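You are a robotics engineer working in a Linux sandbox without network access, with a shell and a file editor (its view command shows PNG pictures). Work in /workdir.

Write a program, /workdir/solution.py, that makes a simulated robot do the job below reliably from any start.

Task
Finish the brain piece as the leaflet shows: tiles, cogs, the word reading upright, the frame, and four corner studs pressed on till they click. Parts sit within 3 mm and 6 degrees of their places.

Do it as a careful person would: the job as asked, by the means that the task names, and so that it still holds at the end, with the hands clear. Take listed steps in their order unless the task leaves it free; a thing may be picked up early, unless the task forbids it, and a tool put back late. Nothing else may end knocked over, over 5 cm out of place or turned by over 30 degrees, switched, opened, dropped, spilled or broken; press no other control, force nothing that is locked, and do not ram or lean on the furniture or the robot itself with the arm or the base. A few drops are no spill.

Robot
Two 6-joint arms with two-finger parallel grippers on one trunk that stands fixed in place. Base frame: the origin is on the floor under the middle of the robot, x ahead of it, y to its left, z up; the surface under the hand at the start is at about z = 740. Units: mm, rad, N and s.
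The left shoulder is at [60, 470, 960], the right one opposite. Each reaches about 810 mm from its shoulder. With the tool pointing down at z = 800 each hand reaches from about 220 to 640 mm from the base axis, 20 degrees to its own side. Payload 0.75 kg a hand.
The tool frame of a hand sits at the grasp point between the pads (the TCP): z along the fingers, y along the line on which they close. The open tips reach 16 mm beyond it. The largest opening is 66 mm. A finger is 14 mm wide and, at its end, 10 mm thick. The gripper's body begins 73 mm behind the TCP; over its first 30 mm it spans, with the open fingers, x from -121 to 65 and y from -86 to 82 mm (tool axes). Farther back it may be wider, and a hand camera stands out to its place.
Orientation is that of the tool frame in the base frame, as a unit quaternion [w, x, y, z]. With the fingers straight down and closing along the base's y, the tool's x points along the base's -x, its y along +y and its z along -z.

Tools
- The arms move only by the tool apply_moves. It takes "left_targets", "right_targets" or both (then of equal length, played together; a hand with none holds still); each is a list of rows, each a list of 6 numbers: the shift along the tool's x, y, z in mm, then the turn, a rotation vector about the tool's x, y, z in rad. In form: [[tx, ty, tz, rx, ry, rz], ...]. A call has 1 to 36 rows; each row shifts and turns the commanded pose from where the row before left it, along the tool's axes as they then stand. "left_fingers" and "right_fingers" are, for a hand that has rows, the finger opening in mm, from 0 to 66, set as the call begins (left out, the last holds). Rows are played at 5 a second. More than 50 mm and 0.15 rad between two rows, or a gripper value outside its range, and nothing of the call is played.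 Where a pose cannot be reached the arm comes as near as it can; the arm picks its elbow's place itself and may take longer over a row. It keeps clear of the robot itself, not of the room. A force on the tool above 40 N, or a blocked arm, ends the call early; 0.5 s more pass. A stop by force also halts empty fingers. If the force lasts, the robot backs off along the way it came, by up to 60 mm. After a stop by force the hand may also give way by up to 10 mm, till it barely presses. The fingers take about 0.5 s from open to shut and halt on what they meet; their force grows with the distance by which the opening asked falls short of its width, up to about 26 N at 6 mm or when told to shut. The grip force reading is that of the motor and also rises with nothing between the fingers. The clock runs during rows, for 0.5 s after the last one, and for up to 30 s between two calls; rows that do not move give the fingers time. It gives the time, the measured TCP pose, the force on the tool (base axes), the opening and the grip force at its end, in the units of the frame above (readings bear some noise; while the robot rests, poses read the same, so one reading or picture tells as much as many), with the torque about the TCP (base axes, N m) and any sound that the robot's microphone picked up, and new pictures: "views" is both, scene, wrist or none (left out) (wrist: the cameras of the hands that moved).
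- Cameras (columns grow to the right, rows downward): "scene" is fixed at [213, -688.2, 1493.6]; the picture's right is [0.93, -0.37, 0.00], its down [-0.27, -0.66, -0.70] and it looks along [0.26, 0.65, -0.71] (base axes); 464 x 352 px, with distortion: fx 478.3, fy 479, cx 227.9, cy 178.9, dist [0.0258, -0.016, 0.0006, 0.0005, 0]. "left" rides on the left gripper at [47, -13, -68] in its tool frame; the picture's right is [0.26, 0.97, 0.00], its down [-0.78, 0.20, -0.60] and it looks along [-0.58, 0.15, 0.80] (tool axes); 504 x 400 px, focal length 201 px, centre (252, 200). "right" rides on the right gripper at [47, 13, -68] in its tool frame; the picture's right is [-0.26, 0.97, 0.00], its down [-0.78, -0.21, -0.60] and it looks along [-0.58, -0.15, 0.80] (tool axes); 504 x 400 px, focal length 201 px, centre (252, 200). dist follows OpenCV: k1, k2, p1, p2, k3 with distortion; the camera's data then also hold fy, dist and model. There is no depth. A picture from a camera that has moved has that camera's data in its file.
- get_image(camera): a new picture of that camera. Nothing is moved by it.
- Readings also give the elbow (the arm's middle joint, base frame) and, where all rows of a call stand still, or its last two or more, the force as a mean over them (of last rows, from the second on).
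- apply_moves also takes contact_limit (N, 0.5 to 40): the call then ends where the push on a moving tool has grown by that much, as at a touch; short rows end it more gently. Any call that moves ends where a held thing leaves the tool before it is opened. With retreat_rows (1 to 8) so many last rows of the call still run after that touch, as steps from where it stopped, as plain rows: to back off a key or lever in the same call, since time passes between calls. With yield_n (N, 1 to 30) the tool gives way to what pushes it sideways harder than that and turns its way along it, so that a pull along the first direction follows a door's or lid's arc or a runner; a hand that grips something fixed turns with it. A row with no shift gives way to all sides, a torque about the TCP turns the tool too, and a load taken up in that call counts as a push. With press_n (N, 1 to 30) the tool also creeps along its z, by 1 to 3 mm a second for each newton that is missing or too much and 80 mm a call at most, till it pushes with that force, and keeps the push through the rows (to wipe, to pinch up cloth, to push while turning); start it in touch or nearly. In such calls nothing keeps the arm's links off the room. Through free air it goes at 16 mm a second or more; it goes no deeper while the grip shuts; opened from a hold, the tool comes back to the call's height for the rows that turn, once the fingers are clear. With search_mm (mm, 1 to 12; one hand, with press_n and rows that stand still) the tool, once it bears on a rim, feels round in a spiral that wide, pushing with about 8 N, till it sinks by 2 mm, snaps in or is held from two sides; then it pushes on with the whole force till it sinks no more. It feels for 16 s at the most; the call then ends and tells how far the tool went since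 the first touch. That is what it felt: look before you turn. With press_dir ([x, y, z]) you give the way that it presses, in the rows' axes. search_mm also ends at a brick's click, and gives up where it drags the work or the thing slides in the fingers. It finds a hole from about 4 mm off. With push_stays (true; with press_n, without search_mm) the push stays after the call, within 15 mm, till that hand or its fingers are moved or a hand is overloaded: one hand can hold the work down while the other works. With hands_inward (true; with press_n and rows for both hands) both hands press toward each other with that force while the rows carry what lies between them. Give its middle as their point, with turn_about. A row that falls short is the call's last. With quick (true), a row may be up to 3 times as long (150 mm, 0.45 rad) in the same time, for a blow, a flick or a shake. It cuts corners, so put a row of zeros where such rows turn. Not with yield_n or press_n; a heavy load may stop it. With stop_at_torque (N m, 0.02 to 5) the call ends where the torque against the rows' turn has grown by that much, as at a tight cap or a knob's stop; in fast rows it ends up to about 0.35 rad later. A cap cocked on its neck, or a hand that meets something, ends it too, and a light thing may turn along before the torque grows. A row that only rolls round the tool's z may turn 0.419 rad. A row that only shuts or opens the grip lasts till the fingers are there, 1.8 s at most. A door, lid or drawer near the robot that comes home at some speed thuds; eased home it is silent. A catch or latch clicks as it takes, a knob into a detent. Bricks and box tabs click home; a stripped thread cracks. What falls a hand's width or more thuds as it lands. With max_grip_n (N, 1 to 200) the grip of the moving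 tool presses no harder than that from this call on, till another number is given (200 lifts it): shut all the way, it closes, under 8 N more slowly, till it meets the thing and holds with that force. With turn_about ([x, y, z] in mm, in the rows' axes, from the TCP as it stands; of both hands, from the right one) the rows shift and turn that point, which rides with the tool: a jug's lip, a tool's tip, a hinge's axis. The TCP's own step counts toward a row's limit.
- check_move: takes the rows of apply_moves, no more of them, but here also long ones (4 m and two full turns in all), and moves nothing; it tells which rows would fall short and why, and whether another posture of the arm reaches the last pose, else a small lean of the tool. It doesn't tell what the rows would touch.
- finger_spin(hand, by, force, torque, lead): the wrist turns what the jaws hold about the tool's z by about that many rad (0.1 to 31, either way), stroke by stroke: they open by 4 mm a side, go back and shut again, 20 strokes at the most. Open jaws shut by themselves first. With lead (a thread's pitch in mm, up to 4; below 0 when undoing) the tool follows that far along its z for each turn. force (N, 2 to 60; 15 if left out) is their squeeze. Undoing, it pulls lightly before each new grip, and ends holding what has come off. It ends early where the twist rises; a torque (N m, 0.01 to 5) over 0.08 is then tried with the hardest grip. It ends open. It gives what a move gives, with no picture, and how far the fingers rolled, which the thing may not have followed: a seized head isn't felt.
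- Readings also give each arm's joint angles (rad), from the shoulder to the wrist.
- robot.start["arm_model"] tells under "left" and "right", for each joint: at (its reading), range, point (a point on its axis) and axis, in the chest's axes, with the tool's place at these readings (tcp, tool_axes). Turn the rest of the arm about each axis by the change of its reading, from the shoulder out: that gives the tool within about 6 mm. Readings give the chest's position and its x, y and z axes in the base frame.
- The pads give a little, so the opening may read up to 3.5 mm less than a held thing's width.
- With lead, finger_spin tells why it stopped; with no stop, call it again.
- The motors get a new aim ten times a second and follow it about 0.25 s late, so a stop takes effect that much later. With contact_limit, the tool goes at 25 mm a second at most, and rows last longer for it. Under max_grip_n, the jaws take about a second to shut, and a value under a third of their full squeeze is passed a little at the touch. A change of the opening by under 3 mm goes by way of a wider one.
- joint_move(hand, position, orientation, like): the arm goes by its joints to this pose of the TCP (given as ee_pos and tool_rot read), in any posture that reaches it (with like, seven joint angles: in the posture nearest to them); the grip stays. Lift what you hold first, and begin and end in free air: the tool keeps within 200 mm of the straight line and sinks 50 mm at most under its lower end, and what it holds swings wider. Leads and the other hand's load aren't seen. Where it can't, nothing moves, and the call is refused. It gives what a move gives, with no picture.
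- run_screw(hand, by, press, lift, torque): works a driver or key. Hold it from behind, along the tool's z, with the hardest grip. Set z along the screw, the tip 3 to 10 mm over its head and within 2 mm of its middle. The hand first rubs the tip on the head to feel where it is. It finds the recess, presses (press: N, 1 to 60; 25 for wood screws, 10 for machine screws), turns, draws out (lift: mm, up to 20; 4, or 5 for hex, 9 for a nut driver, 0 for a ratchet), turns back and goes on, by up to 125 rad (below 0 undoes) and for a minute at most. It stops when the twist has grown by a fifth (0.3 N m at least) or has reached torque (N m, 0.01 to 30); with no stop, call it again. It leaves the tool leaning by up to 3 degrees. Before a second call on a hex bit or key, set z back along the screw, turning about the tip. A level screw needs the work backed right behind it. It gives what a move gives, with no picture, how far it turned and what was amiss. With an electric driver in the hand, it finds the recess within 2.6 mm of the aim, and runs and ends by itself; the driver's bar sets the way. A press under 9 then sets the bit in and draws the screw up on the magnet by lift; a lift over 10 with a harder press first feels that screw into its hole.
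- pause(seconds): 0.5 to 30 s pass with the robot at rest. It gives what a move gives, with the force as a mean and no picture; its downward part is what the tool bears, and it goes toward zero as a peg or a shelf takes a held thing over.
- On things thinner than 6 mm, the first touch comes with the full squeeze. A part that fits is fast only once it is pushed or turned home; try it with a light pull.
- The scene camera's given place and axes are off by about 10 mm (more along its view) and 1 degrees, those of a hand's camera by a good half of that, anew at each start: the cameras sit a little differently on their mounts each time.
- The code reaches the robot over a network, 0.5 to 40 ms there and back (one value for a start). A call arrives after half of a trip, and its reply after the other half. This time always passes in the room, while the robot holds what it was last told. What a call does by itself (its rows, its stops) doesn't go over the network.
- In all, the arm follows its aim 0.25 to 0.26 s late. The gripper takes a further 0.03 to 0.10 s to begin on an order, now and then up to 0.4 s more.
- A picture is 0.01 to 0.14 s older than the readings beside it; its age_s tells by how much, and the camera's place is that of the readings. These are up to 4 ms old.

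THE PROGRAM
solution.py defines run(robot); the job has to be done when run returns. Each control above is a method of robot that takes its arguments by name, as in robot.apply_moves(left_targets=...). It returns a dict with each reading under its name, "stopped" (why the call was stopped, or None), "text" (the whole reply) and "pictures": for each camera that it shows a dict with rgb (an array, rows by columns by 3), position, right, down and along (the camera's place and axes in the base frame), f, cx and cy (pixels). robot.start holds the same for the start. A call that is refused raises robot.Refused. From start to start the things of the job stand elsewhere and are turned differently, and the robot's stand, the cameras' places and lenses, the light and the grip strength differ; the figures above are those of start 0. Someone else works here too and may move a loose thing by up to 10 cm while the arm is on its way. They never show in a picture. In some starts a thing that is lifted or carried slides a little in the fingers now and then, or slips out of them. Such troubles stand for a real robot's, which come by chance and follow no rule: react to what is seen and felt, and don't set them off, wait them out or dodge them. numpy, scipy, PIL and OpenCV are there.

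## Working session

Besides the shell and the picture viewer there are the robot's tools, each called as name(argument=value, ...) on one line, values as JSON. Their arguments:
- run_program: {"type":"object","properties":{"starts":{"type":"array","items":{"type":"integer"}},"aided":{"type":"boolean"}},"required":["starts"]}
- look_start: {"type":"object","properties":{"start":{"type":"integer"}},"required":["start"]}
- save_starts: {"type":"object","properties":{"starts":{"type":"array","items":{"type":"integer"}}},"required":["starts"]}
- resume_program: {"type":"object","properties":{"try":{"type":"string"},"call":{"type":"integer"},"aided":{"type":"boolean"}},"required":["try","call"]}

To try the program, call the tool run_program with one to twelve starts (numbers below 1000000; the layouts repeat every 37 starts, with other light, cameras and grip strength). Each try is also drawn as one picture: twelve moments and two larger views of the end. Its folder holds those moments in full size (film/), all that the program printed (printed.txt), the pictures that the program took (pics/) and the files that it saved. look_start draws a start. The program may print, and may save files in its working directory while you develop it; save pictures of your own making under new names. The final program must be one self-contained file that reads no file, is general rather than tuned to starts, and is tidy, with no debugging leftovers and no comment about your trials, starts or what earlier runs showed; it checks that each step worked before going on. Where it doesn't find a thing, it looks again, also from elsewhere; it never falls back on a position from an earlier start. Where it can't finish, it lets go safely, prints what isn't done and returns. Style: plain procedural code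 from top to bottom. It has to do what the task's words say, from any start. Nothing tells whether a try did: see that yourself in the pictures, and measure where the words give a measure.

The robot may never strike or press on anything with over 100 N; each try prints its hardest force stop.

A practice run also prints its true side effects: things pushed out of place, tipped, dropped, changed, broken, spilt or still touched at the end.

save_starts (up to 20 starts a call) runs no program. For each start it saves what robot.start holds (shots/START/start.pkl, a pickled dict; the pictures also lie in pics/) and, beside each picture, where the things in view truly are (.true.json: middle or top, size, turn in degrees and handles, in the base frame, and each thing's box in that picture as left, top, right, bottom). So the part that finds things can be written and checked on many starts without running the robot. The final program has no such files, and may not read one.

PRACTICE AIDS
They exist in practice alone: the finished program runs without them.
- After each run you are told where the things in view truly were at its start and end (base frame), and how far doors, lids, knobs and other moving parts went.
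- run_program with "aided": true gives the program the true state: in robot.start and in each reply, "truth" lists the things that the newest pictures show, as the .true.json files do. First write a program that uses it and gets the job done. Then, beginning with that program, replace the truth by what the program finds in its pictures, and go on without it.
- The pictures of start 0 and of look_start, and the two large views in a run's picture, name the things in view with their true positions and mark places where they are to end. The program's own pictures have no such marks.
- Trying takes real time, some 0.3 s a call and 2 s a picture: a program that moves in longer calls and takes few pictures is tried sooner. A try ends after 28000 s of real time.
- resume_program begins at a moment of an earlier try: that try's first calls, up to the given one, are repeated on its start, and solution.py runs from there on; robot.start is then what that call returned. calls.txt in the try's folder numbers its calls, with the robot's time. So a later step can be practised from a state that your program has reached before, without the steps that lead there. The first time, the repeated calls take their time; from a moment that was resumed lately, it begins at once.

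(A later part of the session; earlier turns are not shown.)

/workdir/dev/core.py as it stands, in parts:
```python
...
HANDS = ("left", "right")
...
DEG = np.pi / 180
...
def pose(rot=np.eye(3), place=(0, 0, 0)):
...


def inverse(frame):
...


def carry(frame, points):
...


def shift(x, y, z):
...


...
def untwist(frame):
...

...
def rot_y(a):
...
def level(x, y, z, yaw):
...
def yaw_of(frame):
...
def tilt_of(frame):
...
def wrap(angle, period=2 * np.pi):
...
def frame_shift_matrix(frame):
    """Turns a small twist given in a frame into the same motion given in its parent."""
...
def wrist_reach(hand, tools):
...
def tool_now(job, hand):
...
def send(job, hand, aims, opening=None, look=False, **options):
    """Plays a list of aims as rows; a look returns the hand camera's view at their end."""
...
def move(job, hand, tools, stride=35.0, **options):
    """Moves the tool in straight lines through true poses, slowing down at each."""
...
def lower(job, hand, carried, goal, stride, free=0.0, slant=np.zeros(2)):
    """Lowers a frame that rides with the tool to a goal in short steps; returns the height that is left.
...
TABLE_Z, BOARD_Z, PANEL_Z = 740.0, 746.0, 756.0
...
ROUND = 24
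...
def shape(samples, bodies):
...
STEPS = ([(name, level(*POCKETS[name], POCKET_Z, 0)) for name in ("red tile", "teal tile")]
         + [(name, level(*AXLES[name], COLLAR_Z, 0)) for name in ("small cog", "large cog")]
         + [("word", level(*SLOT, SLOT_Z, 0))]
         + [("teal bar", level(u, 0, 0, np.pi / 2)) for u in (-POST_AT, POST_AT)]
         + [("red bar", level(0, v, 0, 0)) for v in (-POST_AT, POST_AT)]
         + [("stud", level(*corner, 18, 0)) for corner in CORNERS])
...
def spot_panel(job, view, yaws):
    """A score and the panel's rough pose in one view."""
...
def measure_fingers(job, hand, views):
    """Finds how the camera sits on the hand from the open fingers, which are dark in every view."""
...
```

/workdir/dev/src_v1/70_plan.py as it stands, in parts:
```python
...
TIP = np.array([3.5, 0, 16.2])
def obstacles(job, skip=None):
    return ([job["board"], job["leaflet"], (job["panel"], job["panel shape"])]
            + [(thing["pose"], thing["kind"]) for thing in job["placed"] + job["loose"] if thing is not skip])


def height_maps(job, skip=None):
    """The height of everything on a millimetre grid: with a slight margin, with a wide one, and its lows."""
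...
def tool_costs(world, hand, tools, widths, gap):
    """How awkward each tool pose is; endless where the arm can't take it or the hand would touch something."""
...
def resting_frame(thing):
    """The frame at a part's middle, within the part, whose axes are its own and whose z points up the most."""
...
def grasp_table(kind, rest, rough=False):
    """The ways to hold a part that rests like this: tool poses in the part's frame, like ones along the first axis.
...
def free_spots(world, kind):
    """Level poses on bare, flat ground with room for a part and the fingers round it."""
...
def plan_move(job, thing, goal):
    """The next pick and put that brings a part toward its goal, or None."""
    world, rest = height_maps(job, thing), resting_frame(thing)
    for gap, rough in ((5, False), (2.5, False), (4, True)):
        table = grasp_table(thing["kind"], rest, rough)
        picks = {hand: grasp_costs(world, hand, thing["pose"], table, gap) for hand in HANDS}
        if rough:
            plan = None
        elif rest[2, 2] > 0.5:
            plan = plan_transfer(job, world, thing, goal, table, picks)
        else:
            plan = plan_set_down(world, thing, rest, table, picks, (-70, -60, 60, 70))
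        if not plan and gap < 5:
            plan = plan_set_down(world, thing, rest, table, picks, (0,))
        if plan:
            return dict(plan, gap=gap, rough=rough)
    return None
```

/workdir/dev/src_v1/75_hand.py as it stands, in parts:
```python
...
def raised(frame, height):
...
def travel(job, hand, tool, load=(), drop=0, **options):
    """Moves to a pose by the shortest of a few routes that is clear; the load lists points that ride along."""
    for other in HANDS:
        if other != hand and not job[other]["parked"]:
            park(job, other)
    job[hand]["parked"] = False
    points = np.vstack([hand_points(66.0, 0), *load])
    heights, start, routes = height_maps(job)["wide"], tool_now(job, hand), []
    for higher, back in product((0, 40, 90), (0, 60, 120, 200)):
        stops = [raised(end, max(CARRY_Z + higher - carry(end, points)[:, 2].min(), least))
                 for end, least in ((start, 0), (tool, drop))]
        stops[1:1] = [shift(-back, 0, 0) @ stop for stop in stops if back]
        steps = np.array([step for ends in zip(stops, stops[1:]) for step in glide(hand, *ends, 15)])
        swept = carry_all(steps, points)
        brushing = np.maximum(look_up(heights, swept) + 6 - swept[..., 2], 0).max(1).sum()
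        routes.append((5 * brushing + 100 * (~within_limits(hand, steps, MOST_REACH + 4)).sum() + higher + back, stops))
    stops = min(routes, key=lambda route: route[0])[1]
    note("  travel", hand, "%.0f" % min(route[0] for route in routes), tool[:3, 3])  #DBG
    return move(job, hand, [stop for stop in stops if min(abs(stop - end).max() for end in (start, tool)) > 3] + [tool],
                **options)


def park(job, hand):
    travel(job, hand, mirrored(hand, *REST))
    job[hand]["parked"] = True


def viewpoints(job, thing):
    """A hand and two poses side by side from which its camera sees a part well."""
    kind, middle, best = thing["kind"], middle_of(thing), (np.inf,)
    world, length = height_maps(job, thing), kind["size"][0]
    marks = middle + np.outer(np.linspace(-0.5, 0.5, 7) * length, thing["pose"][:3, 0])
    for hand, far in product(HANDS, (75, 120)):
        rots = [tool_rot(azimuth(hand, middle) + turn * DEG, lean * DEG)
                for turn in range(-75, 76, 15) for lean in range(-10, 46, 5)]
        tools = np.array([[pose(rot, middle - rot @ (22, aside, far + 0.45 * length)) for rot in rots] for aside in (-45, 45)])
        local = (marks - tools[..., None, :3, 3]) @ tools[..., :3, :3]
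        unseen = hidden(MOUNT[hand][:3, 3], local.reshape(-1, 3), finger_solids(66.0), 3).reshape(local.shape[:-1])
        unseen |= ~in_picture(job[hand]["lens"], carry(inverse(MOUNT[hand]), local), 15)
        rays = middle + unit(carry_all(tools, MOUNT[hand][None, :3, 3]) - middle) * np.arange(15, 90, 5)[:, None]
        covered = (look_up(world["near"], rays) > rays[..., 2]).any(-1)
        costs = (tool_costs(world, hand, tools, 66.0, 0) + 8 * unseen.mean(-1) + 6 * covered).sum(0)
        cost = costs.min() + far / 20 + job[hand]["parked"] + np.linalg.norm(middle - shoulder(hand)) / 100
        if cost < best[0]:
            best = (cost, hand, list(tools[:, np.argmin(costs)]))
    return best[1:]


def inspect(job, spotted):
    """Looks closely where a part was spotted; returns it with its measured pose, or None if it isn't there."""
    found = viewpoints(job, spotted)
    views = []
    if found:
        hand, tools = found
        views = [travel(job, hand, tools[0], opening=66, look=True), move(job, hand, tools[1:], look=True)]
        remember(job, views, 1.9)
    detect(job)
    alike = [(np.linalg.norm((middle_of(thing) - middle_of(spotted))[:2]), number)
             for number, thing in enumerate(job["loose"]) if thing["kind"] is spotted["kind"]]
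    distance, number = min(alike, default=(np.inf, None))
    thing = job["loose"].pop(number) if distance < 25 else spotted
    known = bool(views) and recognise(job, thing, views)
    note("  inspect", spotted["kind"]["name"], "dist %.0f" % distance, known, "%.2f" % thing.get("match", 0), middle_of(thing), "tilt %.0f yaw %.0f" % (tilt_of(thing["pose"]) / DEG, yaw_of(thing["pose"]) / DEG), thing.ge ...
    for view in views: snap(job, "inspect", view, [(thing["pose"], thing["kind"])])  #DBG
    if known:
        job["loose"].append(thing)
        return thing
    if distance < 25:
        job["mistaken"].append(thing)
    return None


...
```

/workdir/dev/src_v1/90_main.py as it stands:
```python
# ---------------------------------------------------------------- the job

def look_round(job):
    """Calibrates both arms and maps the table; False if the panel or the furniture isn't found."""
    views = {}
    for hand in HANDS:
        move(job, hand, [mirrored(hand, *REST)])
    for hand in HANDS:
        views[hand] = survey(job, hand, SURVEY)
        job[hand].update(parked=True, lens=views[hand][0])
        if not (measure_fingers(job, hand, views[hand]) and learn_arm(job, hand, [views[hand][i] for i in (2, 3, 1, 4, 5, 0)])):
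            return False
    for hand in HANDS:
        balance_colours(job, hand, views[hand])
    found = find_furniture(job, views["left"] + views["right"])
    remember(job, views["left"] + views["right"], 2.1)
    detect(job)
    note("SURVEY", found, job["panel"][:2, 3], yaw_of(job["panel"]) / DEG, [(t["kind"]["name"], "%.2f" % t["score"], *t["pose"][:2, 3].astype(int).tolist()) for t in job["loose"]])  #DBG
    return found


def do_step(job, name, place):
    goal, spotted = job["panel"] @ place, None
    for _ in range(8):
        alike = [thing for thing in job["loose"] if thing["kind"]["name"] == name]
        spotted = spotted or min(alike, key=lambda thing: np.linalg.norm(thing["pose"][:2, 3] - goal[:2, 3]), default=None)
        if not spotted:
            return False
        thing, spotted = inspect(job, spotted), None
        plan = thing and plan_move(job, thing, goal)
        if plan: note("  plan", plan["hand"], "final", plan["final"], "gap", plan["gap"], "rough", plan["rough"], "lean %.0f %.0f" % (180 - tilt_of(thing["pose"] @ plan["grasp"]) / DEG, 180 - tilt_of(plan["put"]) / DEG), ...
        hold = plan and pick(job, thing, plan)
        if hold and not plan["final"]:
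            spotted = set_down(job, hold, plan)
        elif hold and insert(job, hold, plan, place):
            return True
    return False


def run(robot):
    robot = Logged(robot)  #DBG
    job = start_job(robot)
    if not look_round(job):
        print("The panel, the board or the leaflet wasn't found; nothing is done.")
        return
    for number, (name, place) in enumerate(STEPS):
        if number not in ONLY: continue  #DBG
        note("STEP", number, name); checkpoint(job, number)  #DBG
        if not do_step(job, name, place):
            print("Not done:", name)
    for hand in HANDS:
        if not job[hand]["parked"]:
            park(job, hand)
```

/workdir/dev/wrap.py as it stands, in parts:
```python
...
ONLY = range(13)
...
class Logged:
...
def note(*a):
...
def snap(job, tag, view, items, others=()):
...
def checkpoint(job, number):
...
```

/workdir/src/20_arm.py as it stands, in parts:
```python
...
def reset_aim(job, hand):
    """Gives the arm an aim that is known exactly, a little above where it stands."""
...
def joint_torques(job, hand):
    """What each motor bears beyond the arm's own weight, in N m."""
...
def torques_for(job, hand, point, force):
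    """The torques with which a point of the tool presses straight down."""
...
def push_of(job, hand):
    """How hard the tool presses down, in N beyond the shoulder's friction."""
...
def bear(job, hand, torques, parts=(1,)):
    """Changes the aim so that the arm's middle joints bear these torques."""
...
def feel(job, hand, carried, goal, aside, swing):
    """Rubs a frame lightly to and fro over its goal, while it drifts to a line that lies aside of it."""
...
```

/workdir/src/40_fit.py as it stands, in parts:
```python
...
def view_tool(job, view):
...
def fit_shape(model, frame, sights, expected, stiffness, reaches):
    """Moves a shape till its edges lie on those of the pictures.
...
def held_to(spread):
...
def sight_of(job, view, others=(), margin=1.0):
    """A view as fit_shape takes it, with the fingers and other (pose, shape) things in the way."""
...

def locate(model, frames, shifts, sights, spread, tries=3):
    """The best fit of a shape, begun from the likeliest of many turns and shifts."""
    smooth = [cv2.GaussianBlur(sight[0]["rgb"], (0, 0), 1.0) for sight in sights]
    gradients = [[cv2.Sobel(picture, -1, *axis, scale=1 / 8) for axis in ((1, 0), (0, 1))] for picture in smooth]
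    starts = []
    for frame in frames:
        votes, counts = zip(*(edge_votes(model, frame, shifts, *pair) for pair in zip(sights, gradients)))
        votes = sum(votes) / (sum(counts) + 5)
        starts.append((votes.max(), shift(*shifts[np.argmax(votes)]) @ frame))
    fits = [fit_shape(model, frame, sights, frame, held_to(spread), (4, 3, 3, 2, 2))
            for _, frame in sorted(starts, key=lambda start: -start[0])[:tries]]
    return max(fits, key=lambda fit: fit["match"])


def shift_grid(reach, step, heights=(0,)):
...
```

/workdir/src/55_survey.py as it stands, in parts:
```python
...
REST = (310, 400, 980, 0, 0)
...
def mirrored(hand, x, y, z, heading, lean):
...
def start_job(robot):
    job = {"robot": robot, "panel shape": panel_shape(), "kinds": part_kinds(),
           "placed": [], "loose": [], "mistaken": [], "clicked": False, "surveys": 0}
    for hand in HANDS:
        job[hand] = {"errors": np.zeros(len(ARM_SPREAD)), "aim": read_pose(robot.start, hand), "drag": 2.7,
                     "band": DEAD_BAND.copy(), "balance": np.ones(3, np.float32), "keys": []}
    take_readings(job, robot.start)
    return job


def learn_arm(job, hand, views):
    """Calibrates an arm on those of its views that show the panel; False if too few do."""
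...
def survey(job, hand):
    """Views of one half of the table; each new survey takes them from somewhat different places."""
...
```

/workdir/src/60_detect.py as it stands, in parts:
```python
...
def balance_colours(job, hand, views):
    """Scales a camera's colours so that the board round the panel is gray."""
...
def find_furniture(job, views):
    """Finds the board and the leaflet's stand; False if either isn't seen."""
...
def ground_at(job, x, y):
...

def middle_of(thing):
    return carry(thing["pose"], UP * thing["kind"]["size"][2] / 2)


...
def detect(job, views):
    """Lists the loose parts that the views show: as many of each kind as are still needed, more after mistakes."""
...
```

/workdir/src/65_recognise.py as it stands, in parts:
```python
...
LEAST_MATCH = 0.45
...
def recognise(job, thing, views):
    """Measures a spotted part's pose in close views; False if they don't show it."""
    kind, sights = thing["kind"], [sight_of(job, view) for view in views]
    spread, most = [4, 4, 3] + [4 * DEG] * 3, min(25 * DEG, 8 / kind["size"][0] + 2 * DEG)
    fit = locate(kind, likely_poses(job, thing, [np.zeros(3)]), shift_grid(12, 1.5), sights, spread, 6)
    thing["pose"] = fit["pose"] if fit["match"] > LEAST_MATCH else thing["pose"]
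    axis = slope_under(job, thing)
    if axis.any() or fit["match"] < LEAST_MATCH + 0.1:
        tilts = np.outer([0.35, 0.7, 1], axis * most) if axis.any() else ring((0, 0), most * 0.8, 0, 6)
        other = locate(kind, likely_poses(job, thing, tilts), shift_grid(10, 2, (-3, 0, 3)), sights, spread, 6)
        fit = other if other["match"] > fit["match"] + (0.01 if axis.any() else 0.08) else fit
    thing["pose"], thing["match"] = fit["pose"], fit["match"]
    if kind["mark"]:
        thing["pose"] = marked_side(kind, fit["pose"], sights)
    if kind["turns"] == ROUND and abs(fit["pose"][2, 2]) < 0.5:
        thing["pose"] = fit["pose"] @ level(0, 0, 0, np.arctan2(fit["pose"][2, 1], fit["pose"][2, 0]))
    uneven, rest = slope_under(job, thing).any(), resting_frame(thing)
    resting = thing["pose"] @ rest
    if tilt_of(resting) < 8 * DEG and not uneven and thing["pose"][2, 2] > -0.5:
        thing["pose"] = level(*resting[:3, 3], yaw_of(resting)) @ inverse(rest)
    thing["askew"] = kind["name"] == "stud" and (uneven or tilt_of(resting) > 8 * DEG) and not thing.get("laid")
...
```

```bash
cd /workdir; python3 - <<'EOF'
s=open('src/75_hand.py').read()
s=s.replace('''    travel(job, hand, mirrored(hand, *REST))
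    job[hand]["parked"] = True
''','''    if not job[hand]["parked"]:
        travel(job, hand, mirrored(hand, *REST))
        reset_aim(job, hand)
    job[hand]["parked"] = True
''').replace('''    for other in HANDS:
        if other != hand and not job[other]["parked"]:
            park(job, other)
''','''    park(job, HANDS[1 - HANDS.index(hand)])
''')
s=s.replace('''8 * unseen.mean(-1) + 6 * covered).sum(0)''','''8 * unseen.mean(-1) + 6 * covered).sum(0)
        costs = varied(job, costs)''')
s=s[:s.index('def inspect(')]+'''def look_at(job, thing):
    """Two close views of a thing, or none if no hand gets to see it."""
    found = viewpoints(job, thing)
    if not found:
        return []
    hand, (first, second) = found
    return [travel(job, hand, first, opening=66, look=True), move(job, hand, [second], look=True)]


def inspect(job, thing):
    """Measures a part closely where it was spotted; False if it isn't there."""
    views = look_at(job, thing)
    known = bool(views) and recognise(job, thing, views)
    note("  inspect", thing["kind"]["name"], known, "%.2f" % thing.get("match", 0), middle_of(thing), "tilt %.0f yaw %.0f" % (tilt_of(thing["pose"]) / DEG, yaw_of(thing["pose"]) / DEG), thing.get("askew"))  #DBG
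    for view in views: snap(job, "inspect", view, [(thing["pose"], thing["kind"])])  #DBG
    return known


# ---------------------------------------------------------------- picking up

def still_there(job, thing, view):
    """Corrects a part's pose by a view from just above it; False if the view doesn't show it there."""
    fit = fit_shape(thing["kind"], thing["pose"], [sight_of(job, view, built(job))], thing["pose"],
                    held_to([1.5, 1.5, 1.0, 0.7 * DEG, 0.7 * DEG, 1.5 * DEG]), (7, 5, 4, 3, 2, 2))
    note("  hover %.2f n %d" % (fit["match"], fit["count"]), fit["pose"][:3, 3] - thing["pose"][:3, 3], untwist(inverse(thing["pose"]) @ fit["pose"])[3:] / DEG)  #DBG
    snap(job, "hover", view, [(fit["pose"], thing["kind"])], built(job))  #DBG
    if fit["match"] > 0.35:
        thing["pose"] = fit["pose"]
    return fit["match"] > 0.35


def holding(job, hand):
    return job[hand]["width"] > 8


def held_pose(job, hold):
    return tool_now(job, hold["hand"]) @ hold["pose"]


def measure_held(job, hold, view):
    """Fits the pose of the held part in the tool frame, where it may have slid; False if it isn't seen there."""
    kind, before = hold["kind"], hold["pose"]
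    _, camera, blocks, margin = sight_of(job, view, built(job), 0.7)
    sights = [(view, inverse(view_tool(job, view)) @ camera, blocks, margin)]
    to_tool = frame_shift_matrix(shift(*-TIP) @ before)
    stiffness = to_tool.T @ held_to([1.0, 0.4, 0.6, 0.6 * DEG, 1.0 * DEG, 0.6 * DEG]) @ to_tool
    if kind["turns"] == ROUND:
        stiffness[5, :] /= 6
        stiffness[:, 5] /= 6
    fit = fit_shape(kind, before, sights, before, stiffness, (6, 4, 3, 2, 2))
    if fit["match"] < max(hold.get("match", 0) - 0.15, 0.45):
        swings = np.arange(-4, 5) * min(2.5 / kind["size"][0], 4 * DEG)
        frames = [pose(rot_y(swing), TIP) @ shift(*-TIP) @ before for swing in swings]
        shifts = np.array(list(product(np.arange(-8, 8.1), [0], np.arange(-6, 8.1))))
        slid = locate(kind, frames, shifts, sights, stiffness * 0.3)
        note("  slid? %.2f -> %.2f" % (fit["match"], slid["match"]))  #DBG
        fit = slid if slid["match"] > fit["match"] + 0.12 else fit
    note("  held %.2f n %d w %.1f" % (fit["match"], fit["count"], view["width"]), untwist(fit["pose"] @ inverse(before))[3:] / DEG, fit["pose"][:3, 3] - before[:3, 3])  #DBG
    snap(job, "held", view, [(view_tool(job, view) @ fit["pose"], kind)], built(job))  #DBG
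    if fit["match"] > 0.35:
        hold.update(pose=fit["pose"], match=fit["match"])
    return fit["match"] > 0.35 and holding(job, hold["hand"])


def let_go(job, hand, opening):
    bear(job, hand, np.zeros(6))
    send(job, hand, [], opening=opening)
    move(job, hand, [raised(tool_now(job, hand), 35)], stride=12)


def pick(job, thing, plan):
    """Takes a part; returns how it is held, or None with the hand empty and clear of it."""
    hand, grasp, kind = plan["hand"], plan["grasp"], thing["kind"]
    up = (thing["pose"] @ resting_frame(thing))[:3, 2]
    above, opening = shift(*20 * up), min(plan["width"] + 2 * plan["gap"], 66)
    view = travel(job, hand, raised(above @ thing["pose"] @ grasp, 30), opening=66, look=True)
    if not still_there(job, thing, view):
        return None
    view = move(job, hand, [above @ thing["pose"] @ grasp], opening=opening, look=True)
    if not still_there(job, thing, view):
        return None
    tool = thing["pose"] @ grasp
    left = lower(job, hand, shift(*TIP), tool @ shift(*TIP), 4.5, 0, up[:2] / up[2])
    if left < 4:
        bear(job, hand, np.zeros(6))
        send(job, hand, [], opening=0)
    note("  closed w %.1f of %.1f" % (job[hand]["width"], plan["width"]), carry(inverse(tool_now(job, hand)) @ tool, TIP) - TIP, job["reply"][hand + "_grasp_force"])  #DBG
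    if left >= 4 or not holding(job, hand):
        let_go(job, hand, opening)
        return None
    hold = {"hand": hand, "kind": kind, "pose": inverse(tool_now(job, hand)) @ thing["pose"], "opening": opening}
    hold["pose"][1, 3] -= carry(hold["pose"] @ grasp, TIP)[1]
    measure_held(job, hold, move(job, hand, [raised(above @ tool, 15)], look=True))
    return hold


# ---------------------------------------------------------------- putting down

def load_of(hold):
    half = hold["kind"]["size"] / 2
    return carry(hold["pose"], list(product(np.linspace(-half[0], half[0], 9), (-half[1], half[1]), (0, 2 * half[2]))))


def set_down(job, hold, tool):
    """Puts the held part on the ground; returns it as it should now lie, or None if it was lost on the way."""
    hand, kind = hold["hand"], hold["kind"]
    view = travel(job, hand, raised(tool, 20), load_of(hold), 20, look=True)
    if not holding(job, hand):
        return None
    measure_held(job, hold, view)
    corners = carry(tool @ hold["pose"], kind["corners"])
    lower(job, hand, np.eye(4), raised(tool, (ground_at(job, *corners[:, :2].T) - corners[:, 2]).max() - 1), 6, 1)
    thing = {"kind": kind, "pose": held_pose(job, hold), "laid": True}
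    let_go(job, hand, min(job[hand]["width"] + 11, 66))
    return thing


def put_aside(job, hold):
    """Sets the held part down on the nearest handy spot."""
    hand, world = hold["hand"], height_maps(job)
    tools = free_spots(world, hold["kind"]) @ inverse(hold["pose"])
    costs = (tool_costs(world, hand, raised(tools, 2), job[hand]["width"], 5)
             + np.linalg.norm(tools[:, :3, 3] - tool_now(job, hand)[:3, 3], axis=1) / 100)
    return set_down(job, hold, tools[np.argmin(costs)] if np.isfinite(costs).any() else hold["origin"])


# ---------------------------------------------------------------- fitting parts into their places

# How far aside of the goal each round of feeling leads, and how widely the wrist swings in it.
SEARCH = [(0.8, 0.012), (-0.8, 0.016), (1.8, 0.02), (-1.8, 0.022), (0.5, 0.026)]
SEATED = 2.5


def measure_panel(job, views, hold=None):
    """The panel's pose as these views show it, or None. The panel can slide, so the job's pose follows it."""
    others = built(job)[1:] + ([(held_pose(job, hold), hold["kind"])] if hold else [])
    sights, start = [sight_of(job, view, others) for view in views], job["panel"]
    to_tool = frame_shift_matrix(inverse(view_tool(job, views[-1])) @ start)
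    stiffness = to_tool.T @ held_to([2.0, 2.0, 1.2] + [0.4 * DEG] * 3) @ to_tool
    fit = fit_shape(job["panel shape"], start, sights, start, stiffness, (7, 5, 4, 3, 2, 2))
    if fit["match"] < 0.7:
        frames = [start @ level(0, 0, 0, turn * DEG) for turn in np.arange(-9, 10, 1.5)]
        slid = locate(job["panel shape"], frames, shift_grid(24, 1.5), sights, stiffness)
        note("  panel slid? %.2f -> %.2f" % (fit["match"], slid["match"]))  #DBG
        fit = slid if slid["match"] > fit["match"] + 0.15 else fit
    at = carry(inverse(start), view_tool(job, views[-1])[:3, 3])  #DBG
    note("  panel %.2f n %d" % (fit["match"], fit["count"]), carry(fit["pose"], at) - carry(job["panel"], at), untwist(inverse(job["panel"]) @ fit["pose"])[3:] / DEG, fit["pose"][:2, 3])  #DBG
    snap(job, "panel", views[-1], [(fit["pose"], job["panel shape"])], others)  #DBG
    if fit["match"] < 0.55 or fit["count"] < 12:
        return None
    shift_panel(job, fit["pose"])
    return fit["pose"]


def nearest_turn(kind, goal, frame):
    """The goal, turned by the part's symmetry to lie nearest to a pose."""
    turn = yaw_of(inverse(goal) @ frame)
    return goal @ level(0, 0, 0, turn if kind["turns"] == ROUND else turn - wrap(turn, 2 * np.pi / kind["turns"]))


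def lift_of(kind, frame, goal):
    """How far above its seat the highest part of a part's underside is."""
    base = kind["corners"] * ([1, 1, 0] if kind["turns"] != ROUND else [0.2, 0.2, 0])
    return carry(inverse(goal) @ frame, base)[:, 2].max()


def hover(job, hold, place, toward):
    """Brings the held part over its place; returns that place as the hand sees it, or None."""
    hand, kind = hold["hand"], hold["kind"]
    for _ in range(3):
        goal = nearest_turn(kind, job["panel"] @ place, toward)
        view = travel(job, hand, raised(goal, kind["entry"] + 26) @ inverse(hold["pose"]), load_of(hold), 20, look=True)
        if not measure_held(job, hold, view):
            return None
        panel = measure_panel(job, [view], hold)
        if panel is None:
            return None
        goal = nearest_turn(kind, panel @ place, held_pose(job, hold))
        off = inverse(goal) @ held_pose(job, hold)
        if np.linalg.norm(off[:2, 3]) < 5 and tilt_of(off) < 1.3 * DEG:
            break
    return goal


def sink(job, hold, goal, height, free):
    """Lowers the held part to a height above its seat, feeling for the way where it is blocked.

    Returns how high it stays. Above the free height it is steered to the goal, below that it is guided.
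    """
    hand, kind = hold["hand"], hold["kind"]
    for search in SEARCH + [None]:
        frame = held_pose(job, hold)
        slope = lift_of(kind, frame, goal) - (inverse(goal) @ frame)[2, 3]
        target = raised(nearest_turn(kind, goal, frame), height - min(slope, 2))
        lower(job, hand, hold["pose"], target, 3.5, free - height + min(slope, 2))
        measure_held(job, hold, send(job, hand, [], look=True))
        frame = held_pose(job, hold)
        left = lift_of(kind, frame, goal)
        note("  left %.1f tilt %.1f" % (left, tilt_of(inverse(goal) @ frame) / DEG), (inverse(goal) @ frame)[:3, 3])  #DBG
        if left < max(height + 2.2, SEATED) or job["clicked"] or not search or not holding(job, hand):
            return left
        if tilt_of(inverse(goal) @ frame) > 6 * DEG:
            return left
        feel(job, hand, hold["pose"], nearest_turn(kind, goal, frame), *search)


def press_home(job, hold):
    """Presses the held stud straight down, harder and harder till it clicks."""
    hand = hold["hand"]
    for force in (6, 10, 14, 18, 23, 28):
        if job["clicked"] or job["reply"]["stopped"]:
            break
        bear(job, hand, torques_for(job, hand, hold["pose"][:3, 3], force), (0.4, 0.7, 1, 1))
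        note("  pressed", force, held_pose(job, hold)[:3, 3], "push %.1f" % push_of(job, hand), joint_torques(job, hand), torques_for(job, hand, hold["pose"][:3, 3], force))  #DBG
    return job["clicked"]


def insert(job, hold, place, toward):
    """Guides the held part into its place; True once it is in far enough to be let go."""
    hand, kind, entry = hold["hand"], hold["kind"], hold["kind"]["entry"]
    for attempt in range(3):
        goal, job["clicked"] = hover(job, hold, place, toward), False
        if goal is None:
            return False
        left = sink(job, hold, goal, entry - 4.5, entry)
        if left < entry - 2:
            left = sink(job, hold, goal, 1 if kind["name"] == "stud" else -1.5, entry)
        if kind["name"] == "stud":
            if left < entry - 2.5 and press_home(job, hold):
                return True
        elif left < SEATED + 1 or (attempt and left < entry - 3):
            return True
        bear(job, hand, np.zeros(6))
        move(job, hand, [raised(tool_now(job, hand), entry + 15 - left)], stride=8)
    return False


def check_seat(job, thing, place):
    """Looks at a part that was let go in its place and measures it; True if it is seated."""
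    kind, views = thing["kind"], look_at(job, thing)
    panel = measure_panel(job, views) if views else None
    goal = nearest_turn(kind, (job["panel"] if panel is None else panel) @ place, thing["pose"])
    sights = [sight_of(job, view, built(job)) for view in views]
    stiffness = held_to([2, 2, 3, 4 * DEG, 4 * DEG, 6 * DEG])
    starts = [raised(goal, height) for height in (0, 4, 8)] + [thing["pose"]]
    turns = np.arange(3) * 13 * DEG if "cog" in kind["name"] else [0]
    fits = [fit_shape(kind, frame, sights, frame, stiffness, (5, 4, 3, 2, 2))
            for frame in [start @ level(0, 0, 0, turn) for start in starts for turn in turns]]
    offs = [inverse(nearest_turn(kind, goal, fit["pose"])) @ fit["pose"] for fit in fits]
    seated = [lift_of(kind, off, np.eye(4)) < SEATED and np.linalg.norm(off[:2, 3]) < 2.5 for off in offs]
    best = np.argmax([fit["match"] + 0.05 * good for fit, good in zip(fits, seated)])
    thing.update(pose=fits[best]["pose"], measured=fits[best]["match"] > LEAST_MATCH)
    note("  check %.2f n %d" % (fits[best]["match"], fits[best]["count"]), seated[best], "lift %.1f" % lift_of(kind, offs[best], np.eye(4)), untwist(offs[best]) * [1, 1, 1, 57, 57, 57], np.array([fit["match"] for fit in fits]))  #DBG
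    for view in views: snap(job, "check", view, [(thing["pose"], kind)], built(job))  #DBG
    return job["clicked"] if kind["name"] == "stud" else thing["measured"] and seated[best]


'''
s=s.replace('''"opening": opening}
''','''"origin": tool}
''')
open('src/75_hand.py','w').write(s)

s=open('src/40_fit.py').read()
s=s.replace('def locate(model, frames, shifts, sights, spread, tries=3):','def locate(model, frames, shifts, sights, stiffness, tries=3):').replace('frame, held_to(spread), (4, 3, 3, 2, 2))','frame, stiffness, (4, 3, 3, 2, 2))')
open('src/40_fit.py','w').write(s)
s=open('src/65_recognise.py').read()
s=s.replace('spread, most = [4, 4, 3] + [4 * DEG] * 3,','stiffness, most = held_to([4, 4, 3] + [4 * DEG] * 3),').replace('sights, spread, 6)','sights, stiffness, 6)')
s=s.replace('[sight_of(job, view) for view in views]','[sight_of(job, view, built(job)) for view in views]')
open('src/65_recognise.py','w').write(s)

s=open('src/60_detect.py').read()
s=s.replace('''def middle_of(thing):''','''def built(job):
    """The panel and what is already on it, each as a pose and a shape."""
    return [(job["panel"], job["panel shape"])] + [(thing["pose"], thing["kind"]) for thing in job["placed"]]


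def shift_panel(job, frame):
    """Notes that the panel has slid to this pose, with all that is on it."""
    frame = level(*frame[:2, 3], PANEL_Z, yaw_of(frame))
    for thing in job["placed"]:
        thing["pose"] = frame @ inverse(job["panel"]) @ thing["pose"]
    job["panel"] = frame


def middle_of(thing):''')
open('src/60_detect.py','w').write(s)

s=open('src/70_plan.py').read()
s=s.replace('''    return ([job["board"], job["leaflet"], (job["panel"], job["panel shape"])]
            + [(thing["pose"], thing["kind"]) for thing in job["placed"] + job["loose"] if thing is not skip])
''','''    loose = [(thing["pose"], thing["kind"]) for thing in job["loose"] if thing is not skip]
    return [job["board"], job["leaflet"]] + built(job) + loose


def varied(job, costs):
    """Costs with some chance in them once a step has gone wrong, so that the next try differs."""
    return costs + min(job["setbacks"], 4) * 0.6 * job["chance"].random(costs.shape)
''')
s=s.replace('''        table = grasp_table(thing["kind"], rest, rough)
''','''        table = grasp_table(thing["kind"], rest, rough)
        table["cost"] = varied(job, table["cost"])
''')
open('src/70_plan.py','w').write(s)
s=open('src/55_survey.py').read()
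s=s.replace('"clicked": False, "surveys": 0}','"clicked": False, "surveys": 0, "setbacks": 0,\n           "chance": np.random.default_rng(0)}')
open('src/55_survey.py','w').write(s)

open('src/90_main.py','w').write('''# ---------------------------------------------------------------- the job

def first_look(job):
    """Calibrates both arms and maps the table; False if the panel or the furniture isn't found."""
    views = {}
    for hand in HANDS:
        move(job, hand, [mirrored(hand, *REST)])
        reset_aim(job, hand)
    for hand in HANDS:
        views[hand] = survey(job, hand)
        job[hand].update(parked=True, lens=views[hand][0])
        if not (measure_fingers(job, hand, views[hand]) and learn_arm(job, hand, [views[hand][i] for i in (2, 3, 1, 4, 5, 0)])):
            return False
    for hand in HANDS:
        balance_colours(job, hand, views[hand])
    found = find_furniture(job, views["left"] + views["right"])
    detect(job, views["left"] + views["right"])
    note("SURVEY", found, job["panel"][:2, 3], yaw_of(job["panel"]) / DEG, [(t["kind"]["name"], "%.2f" % t["score"], *t["pose"][:2, 3].astype(int).tolist()) for t in job["loose"]])  #DBG
    return found


def look_again(job):
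    """Finds the panel and the loose parts anew."""
    for hand in HANDS:
        park(job, hand)
    job["surveys"] += 1
    views = survey(job, "left") + survey(job, "right")
    if measure_panel(job, views[2:4]) is None:
        score, frame = max((spot_panel(job, view, yaw_of(job["panel"]) + np.arange(-30, 31, 3) * DEG) for view in views),
                           key=lambda found: found[0])
        if score > 0.35:
            shift_panel(job, frame)
            measure_panel(job, views[2:4])
    detect(job, views)
    note("SURVEY", job["panel"][:2, 3], yaw_of(job["panel"]) / DEG, [(t["kind"]["name"], "%.2f" % t["score"], *t["pose"][:2, 3].astype(int).tolist()) for t in job["loose"]])  #DBG


def take_from_list(job, name, goal):
    """The spotted part of this kind that lies nearest to the goal, or None."""
    alike = [thing for thing in job["loose"] if thing["kind"]["name"] == name]
    nearest = min(alike, key=lambda thing: np.linalg.norm(thing["pose"][:2, 3] - goal[:2, 3]), default=None)
    job["loose"] = [thing for thing in job["loose"] if thing is not nearest]
    return nearest


def do_step(job, name, place):
    """Fetches a part of this kind and seats it in its place; False if that fails again and again."""
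    thing, job["setbacks"] = None, 0
    for _ in range(14):
        thing = thing or take_from_list(job, name, job["panel"] @ place)
        if not thing:
            look_again(job)
            continue
        if not (thing.pop("measured", False) or inspect(job, thing)):
            job["mistaken"].append(name)
            thing, job["setbacks"] = None, job["setbacks"] + 1
            continue
        plan = plan_move(job, thing, job["panel"] @ place)
        if plan: note("  plan", plan["hand"], "final", plan["final"], "gap", plan["gap"], "rough", plan["rough"], "lean %.0f %.0f" % (180 - tilt_of(thing["pose"] @ plan["grasp"]) / DEG, 180 - tilt_of(plan["put"]) / DEG), "reach %.0f %.0f" % (wrist_reach(plan["hand"], thing["pose"] @ plan["grasp"]), wrist_reach(plan["hand"], plan["put"])), plan["put"][:3, 3])  #DBG
        hold = plan and pick(job, thing, plan)
        if hold and not plan["final"]:
            thing = set_down(job, hold, plan["put"])
            continue
        if hold and insert(job, hold, place, plan["put"] @ hold["pose"]):
            thing = {"kind": hold["kind"], "pose": held_pose(job, hold)}
            let_go(job, hold["hand"], min(plan["width"] + 5, 66))
            if check_seat(job, thing, place):
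                job["placed"].append(dict(thing, pose=nearest_turn(thing["kind"], job["panel"] @ place, thing["pose"])))
                return True
        elif hold:
            thing = put_aside(job, hold) if holding(job, hold["hand"]) else None
        job["setbacks"] += 1
    return False


def run(robot):
    robot = Logged(robot)  #DBG
    job = start_job(robot)
    if not first_look(job):
        print("The panel, the board or the leaflet wasn't found; nothing is done.")
        return
    for number, (name, place) in enumerate(STEPS):
        if number not in ONLY: continue  #DBG
        note("STEP", number, name); checkpoint(job, number)  #DBG
        if not do_step(job, name, place):
            print("Not done:", name)
    for hand in HANDS:
        park(job, hand)
    note("END", [job[hand]["band"] * 1e3 for hand in HANDS], [job[hand]["drag"] for hand in HANDS])  #DBG
''')
EOF
dev/build.sh; python3 -m pyflakes dev/core.py 2>/dev/null | head; grep -n "free_spots\|def raised" src/*.py | head
```

```text
src/70_plan.py:125:def free_spots(world, kind):
src/70_plan.py:157:    spots = free_spots(world, kind)
src/70_plan.py:181:    spots = free_spots(world, kind)
src/75_hand.py:6:def raised(frame, height):
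src/75_hand.py:179:    tools = free_spots(world, hold["kind"]) @ inverse(hold["pose"])
```

```bash
cd /workdir; ls; ls src dev; wc -l src/*.py; cat dev/build.sh; cat dev/wrap.py; free -m
```

```text
__pycache__
dev
pics
runs
shots
solution.py
src
start0
dev:
G.pkl
__pycache__
a.png
an1.py
an2.py
an3.py
an4.py
b.png
ba.py
base.py
build.sh
c.png
c1.py
c2.py
c3.py
c4.py
c5.py
core.py
cover.py
d1.py
e1.py
e2.py
fing.py
fing2.py
j10.py
j11.py
j12.py
j13.py
j14.py
j15.py
j16.py
j2.py
j3.py
j4.py
j5.py
j6.py
j7.py
j8.py
j9.py
jl.py
k1.py
k2.py
kin.py
lay0.png
lay1.png
lines.pkl
m_scene0.png
m_scene1.png
m_scene2.png
mont.py
only.py
p1.py
panelfit.py
plot.py
plotlay.py
r1.py
rect0.py
res.py
show.py
sn.py
src_v1
t1.py
t2.py
t3.py
tracked.pkl
tracked2.pkl
trk0.py
truth0.pkl
truth_tab.py
truth_tab.txt
v_left.png
v_right.png
v_scene.png
wrap.py
x1.py
x2.py
x3.py
x4.py
x5.py
x6.py
x7.py
zoom.py

src:
10_geometry.py
20_arm.py
30_shapes.py
35_parts.py
40_fit.py
50_calib.py
55_survey.py
60_detect.py
65_recognise.py
70_plan.py
75_hand.py
90_main.py
   95 src/10_geometry.py
  278 src/20_arm.py
  122 src/30_shapes.py
   84 src/35_parts.py
  220 src/40_fit.py
  135 src/50_calib.py
   47 src/55_survey.py
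  158 src/60_detect.py
   78 src/65_recognise.py
  220 src/70_plan.py
  315 src/75_hand.py
   89 src/90_main.py
 1841 total
#!/bin/bash
# usage: build.sh [extra files...]  -> solution.py with debug wrapper ; build.sh final -> clean file
cd /workdir; cat src/*.py | grep -v '#DBG' > dev/core.py
if [ "$1" = final ]; then cp dev/core.py solution.py; else cat src/*.py dev/wrap.py "$@" > solution.py; fi
python3 -m py_compile solution.py dev/core.py


# ======== dev wrapper
import pickle, time, os
ONLY = range(13)
CALLS = [0, 0.0, time.time()]
class Logged:
    def __init__(s, robot):
        s.r = robot; s.start = robot.start; s.Refused = robot.Refused; s.f = open('log.pkl', 'wb')
    def __getattr__(s, name):
        def call(**a):
            r = getattr(s.r, name)(**a); CALLS[0] += 1; CALLS[1] = r.get('time', CALLS[1])
            pickle.dump((name, a, {k: v for k, v in r.items() if k != 'pictures'}), s.f); s.f.flush()
            return r
        return call
np.set_printoptions(suppress=True, linewidth=200, precision=2)
def note(*a):
    with open('notes.txt', 'a') as f: print('%d|%.0f|%.0f' % (CALLS[0], CALLS[1], time.time() - CALLS[2]), *a, file=f)
def snap(job, tag, view, items, others=()):
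    name = lambda m: m.get('name', 'panel')
    with open('snaps.pkl', 'ab') as f:
        pickle.dump(dict(call=CALLS[0], tag=tag, view={k: v for k, v in view.items() if k != 'rgb'}, items=[(p, name(m)) for p, m in items], others=[(p, name(m)) for p, m in others],
                         errors={h: job[h]['errors'] for h in HANDS}, balance=job[view['hand']]['balance'], panel=job['panel']), f)
def checkpoint(job, number):
    pickle.dump({k: v for k, v in job.items() if k not in ('robot', 'reply')}, open('job%d.pkl' % number, 'wb'))
def keep(name, obj):
    pickle.dump(obj, open(name, 'wb'))
               total        used        free      shared  buff/cache   available
Mem:            3987         303        3740          13         134        3683
Swap:              0           0           0
```

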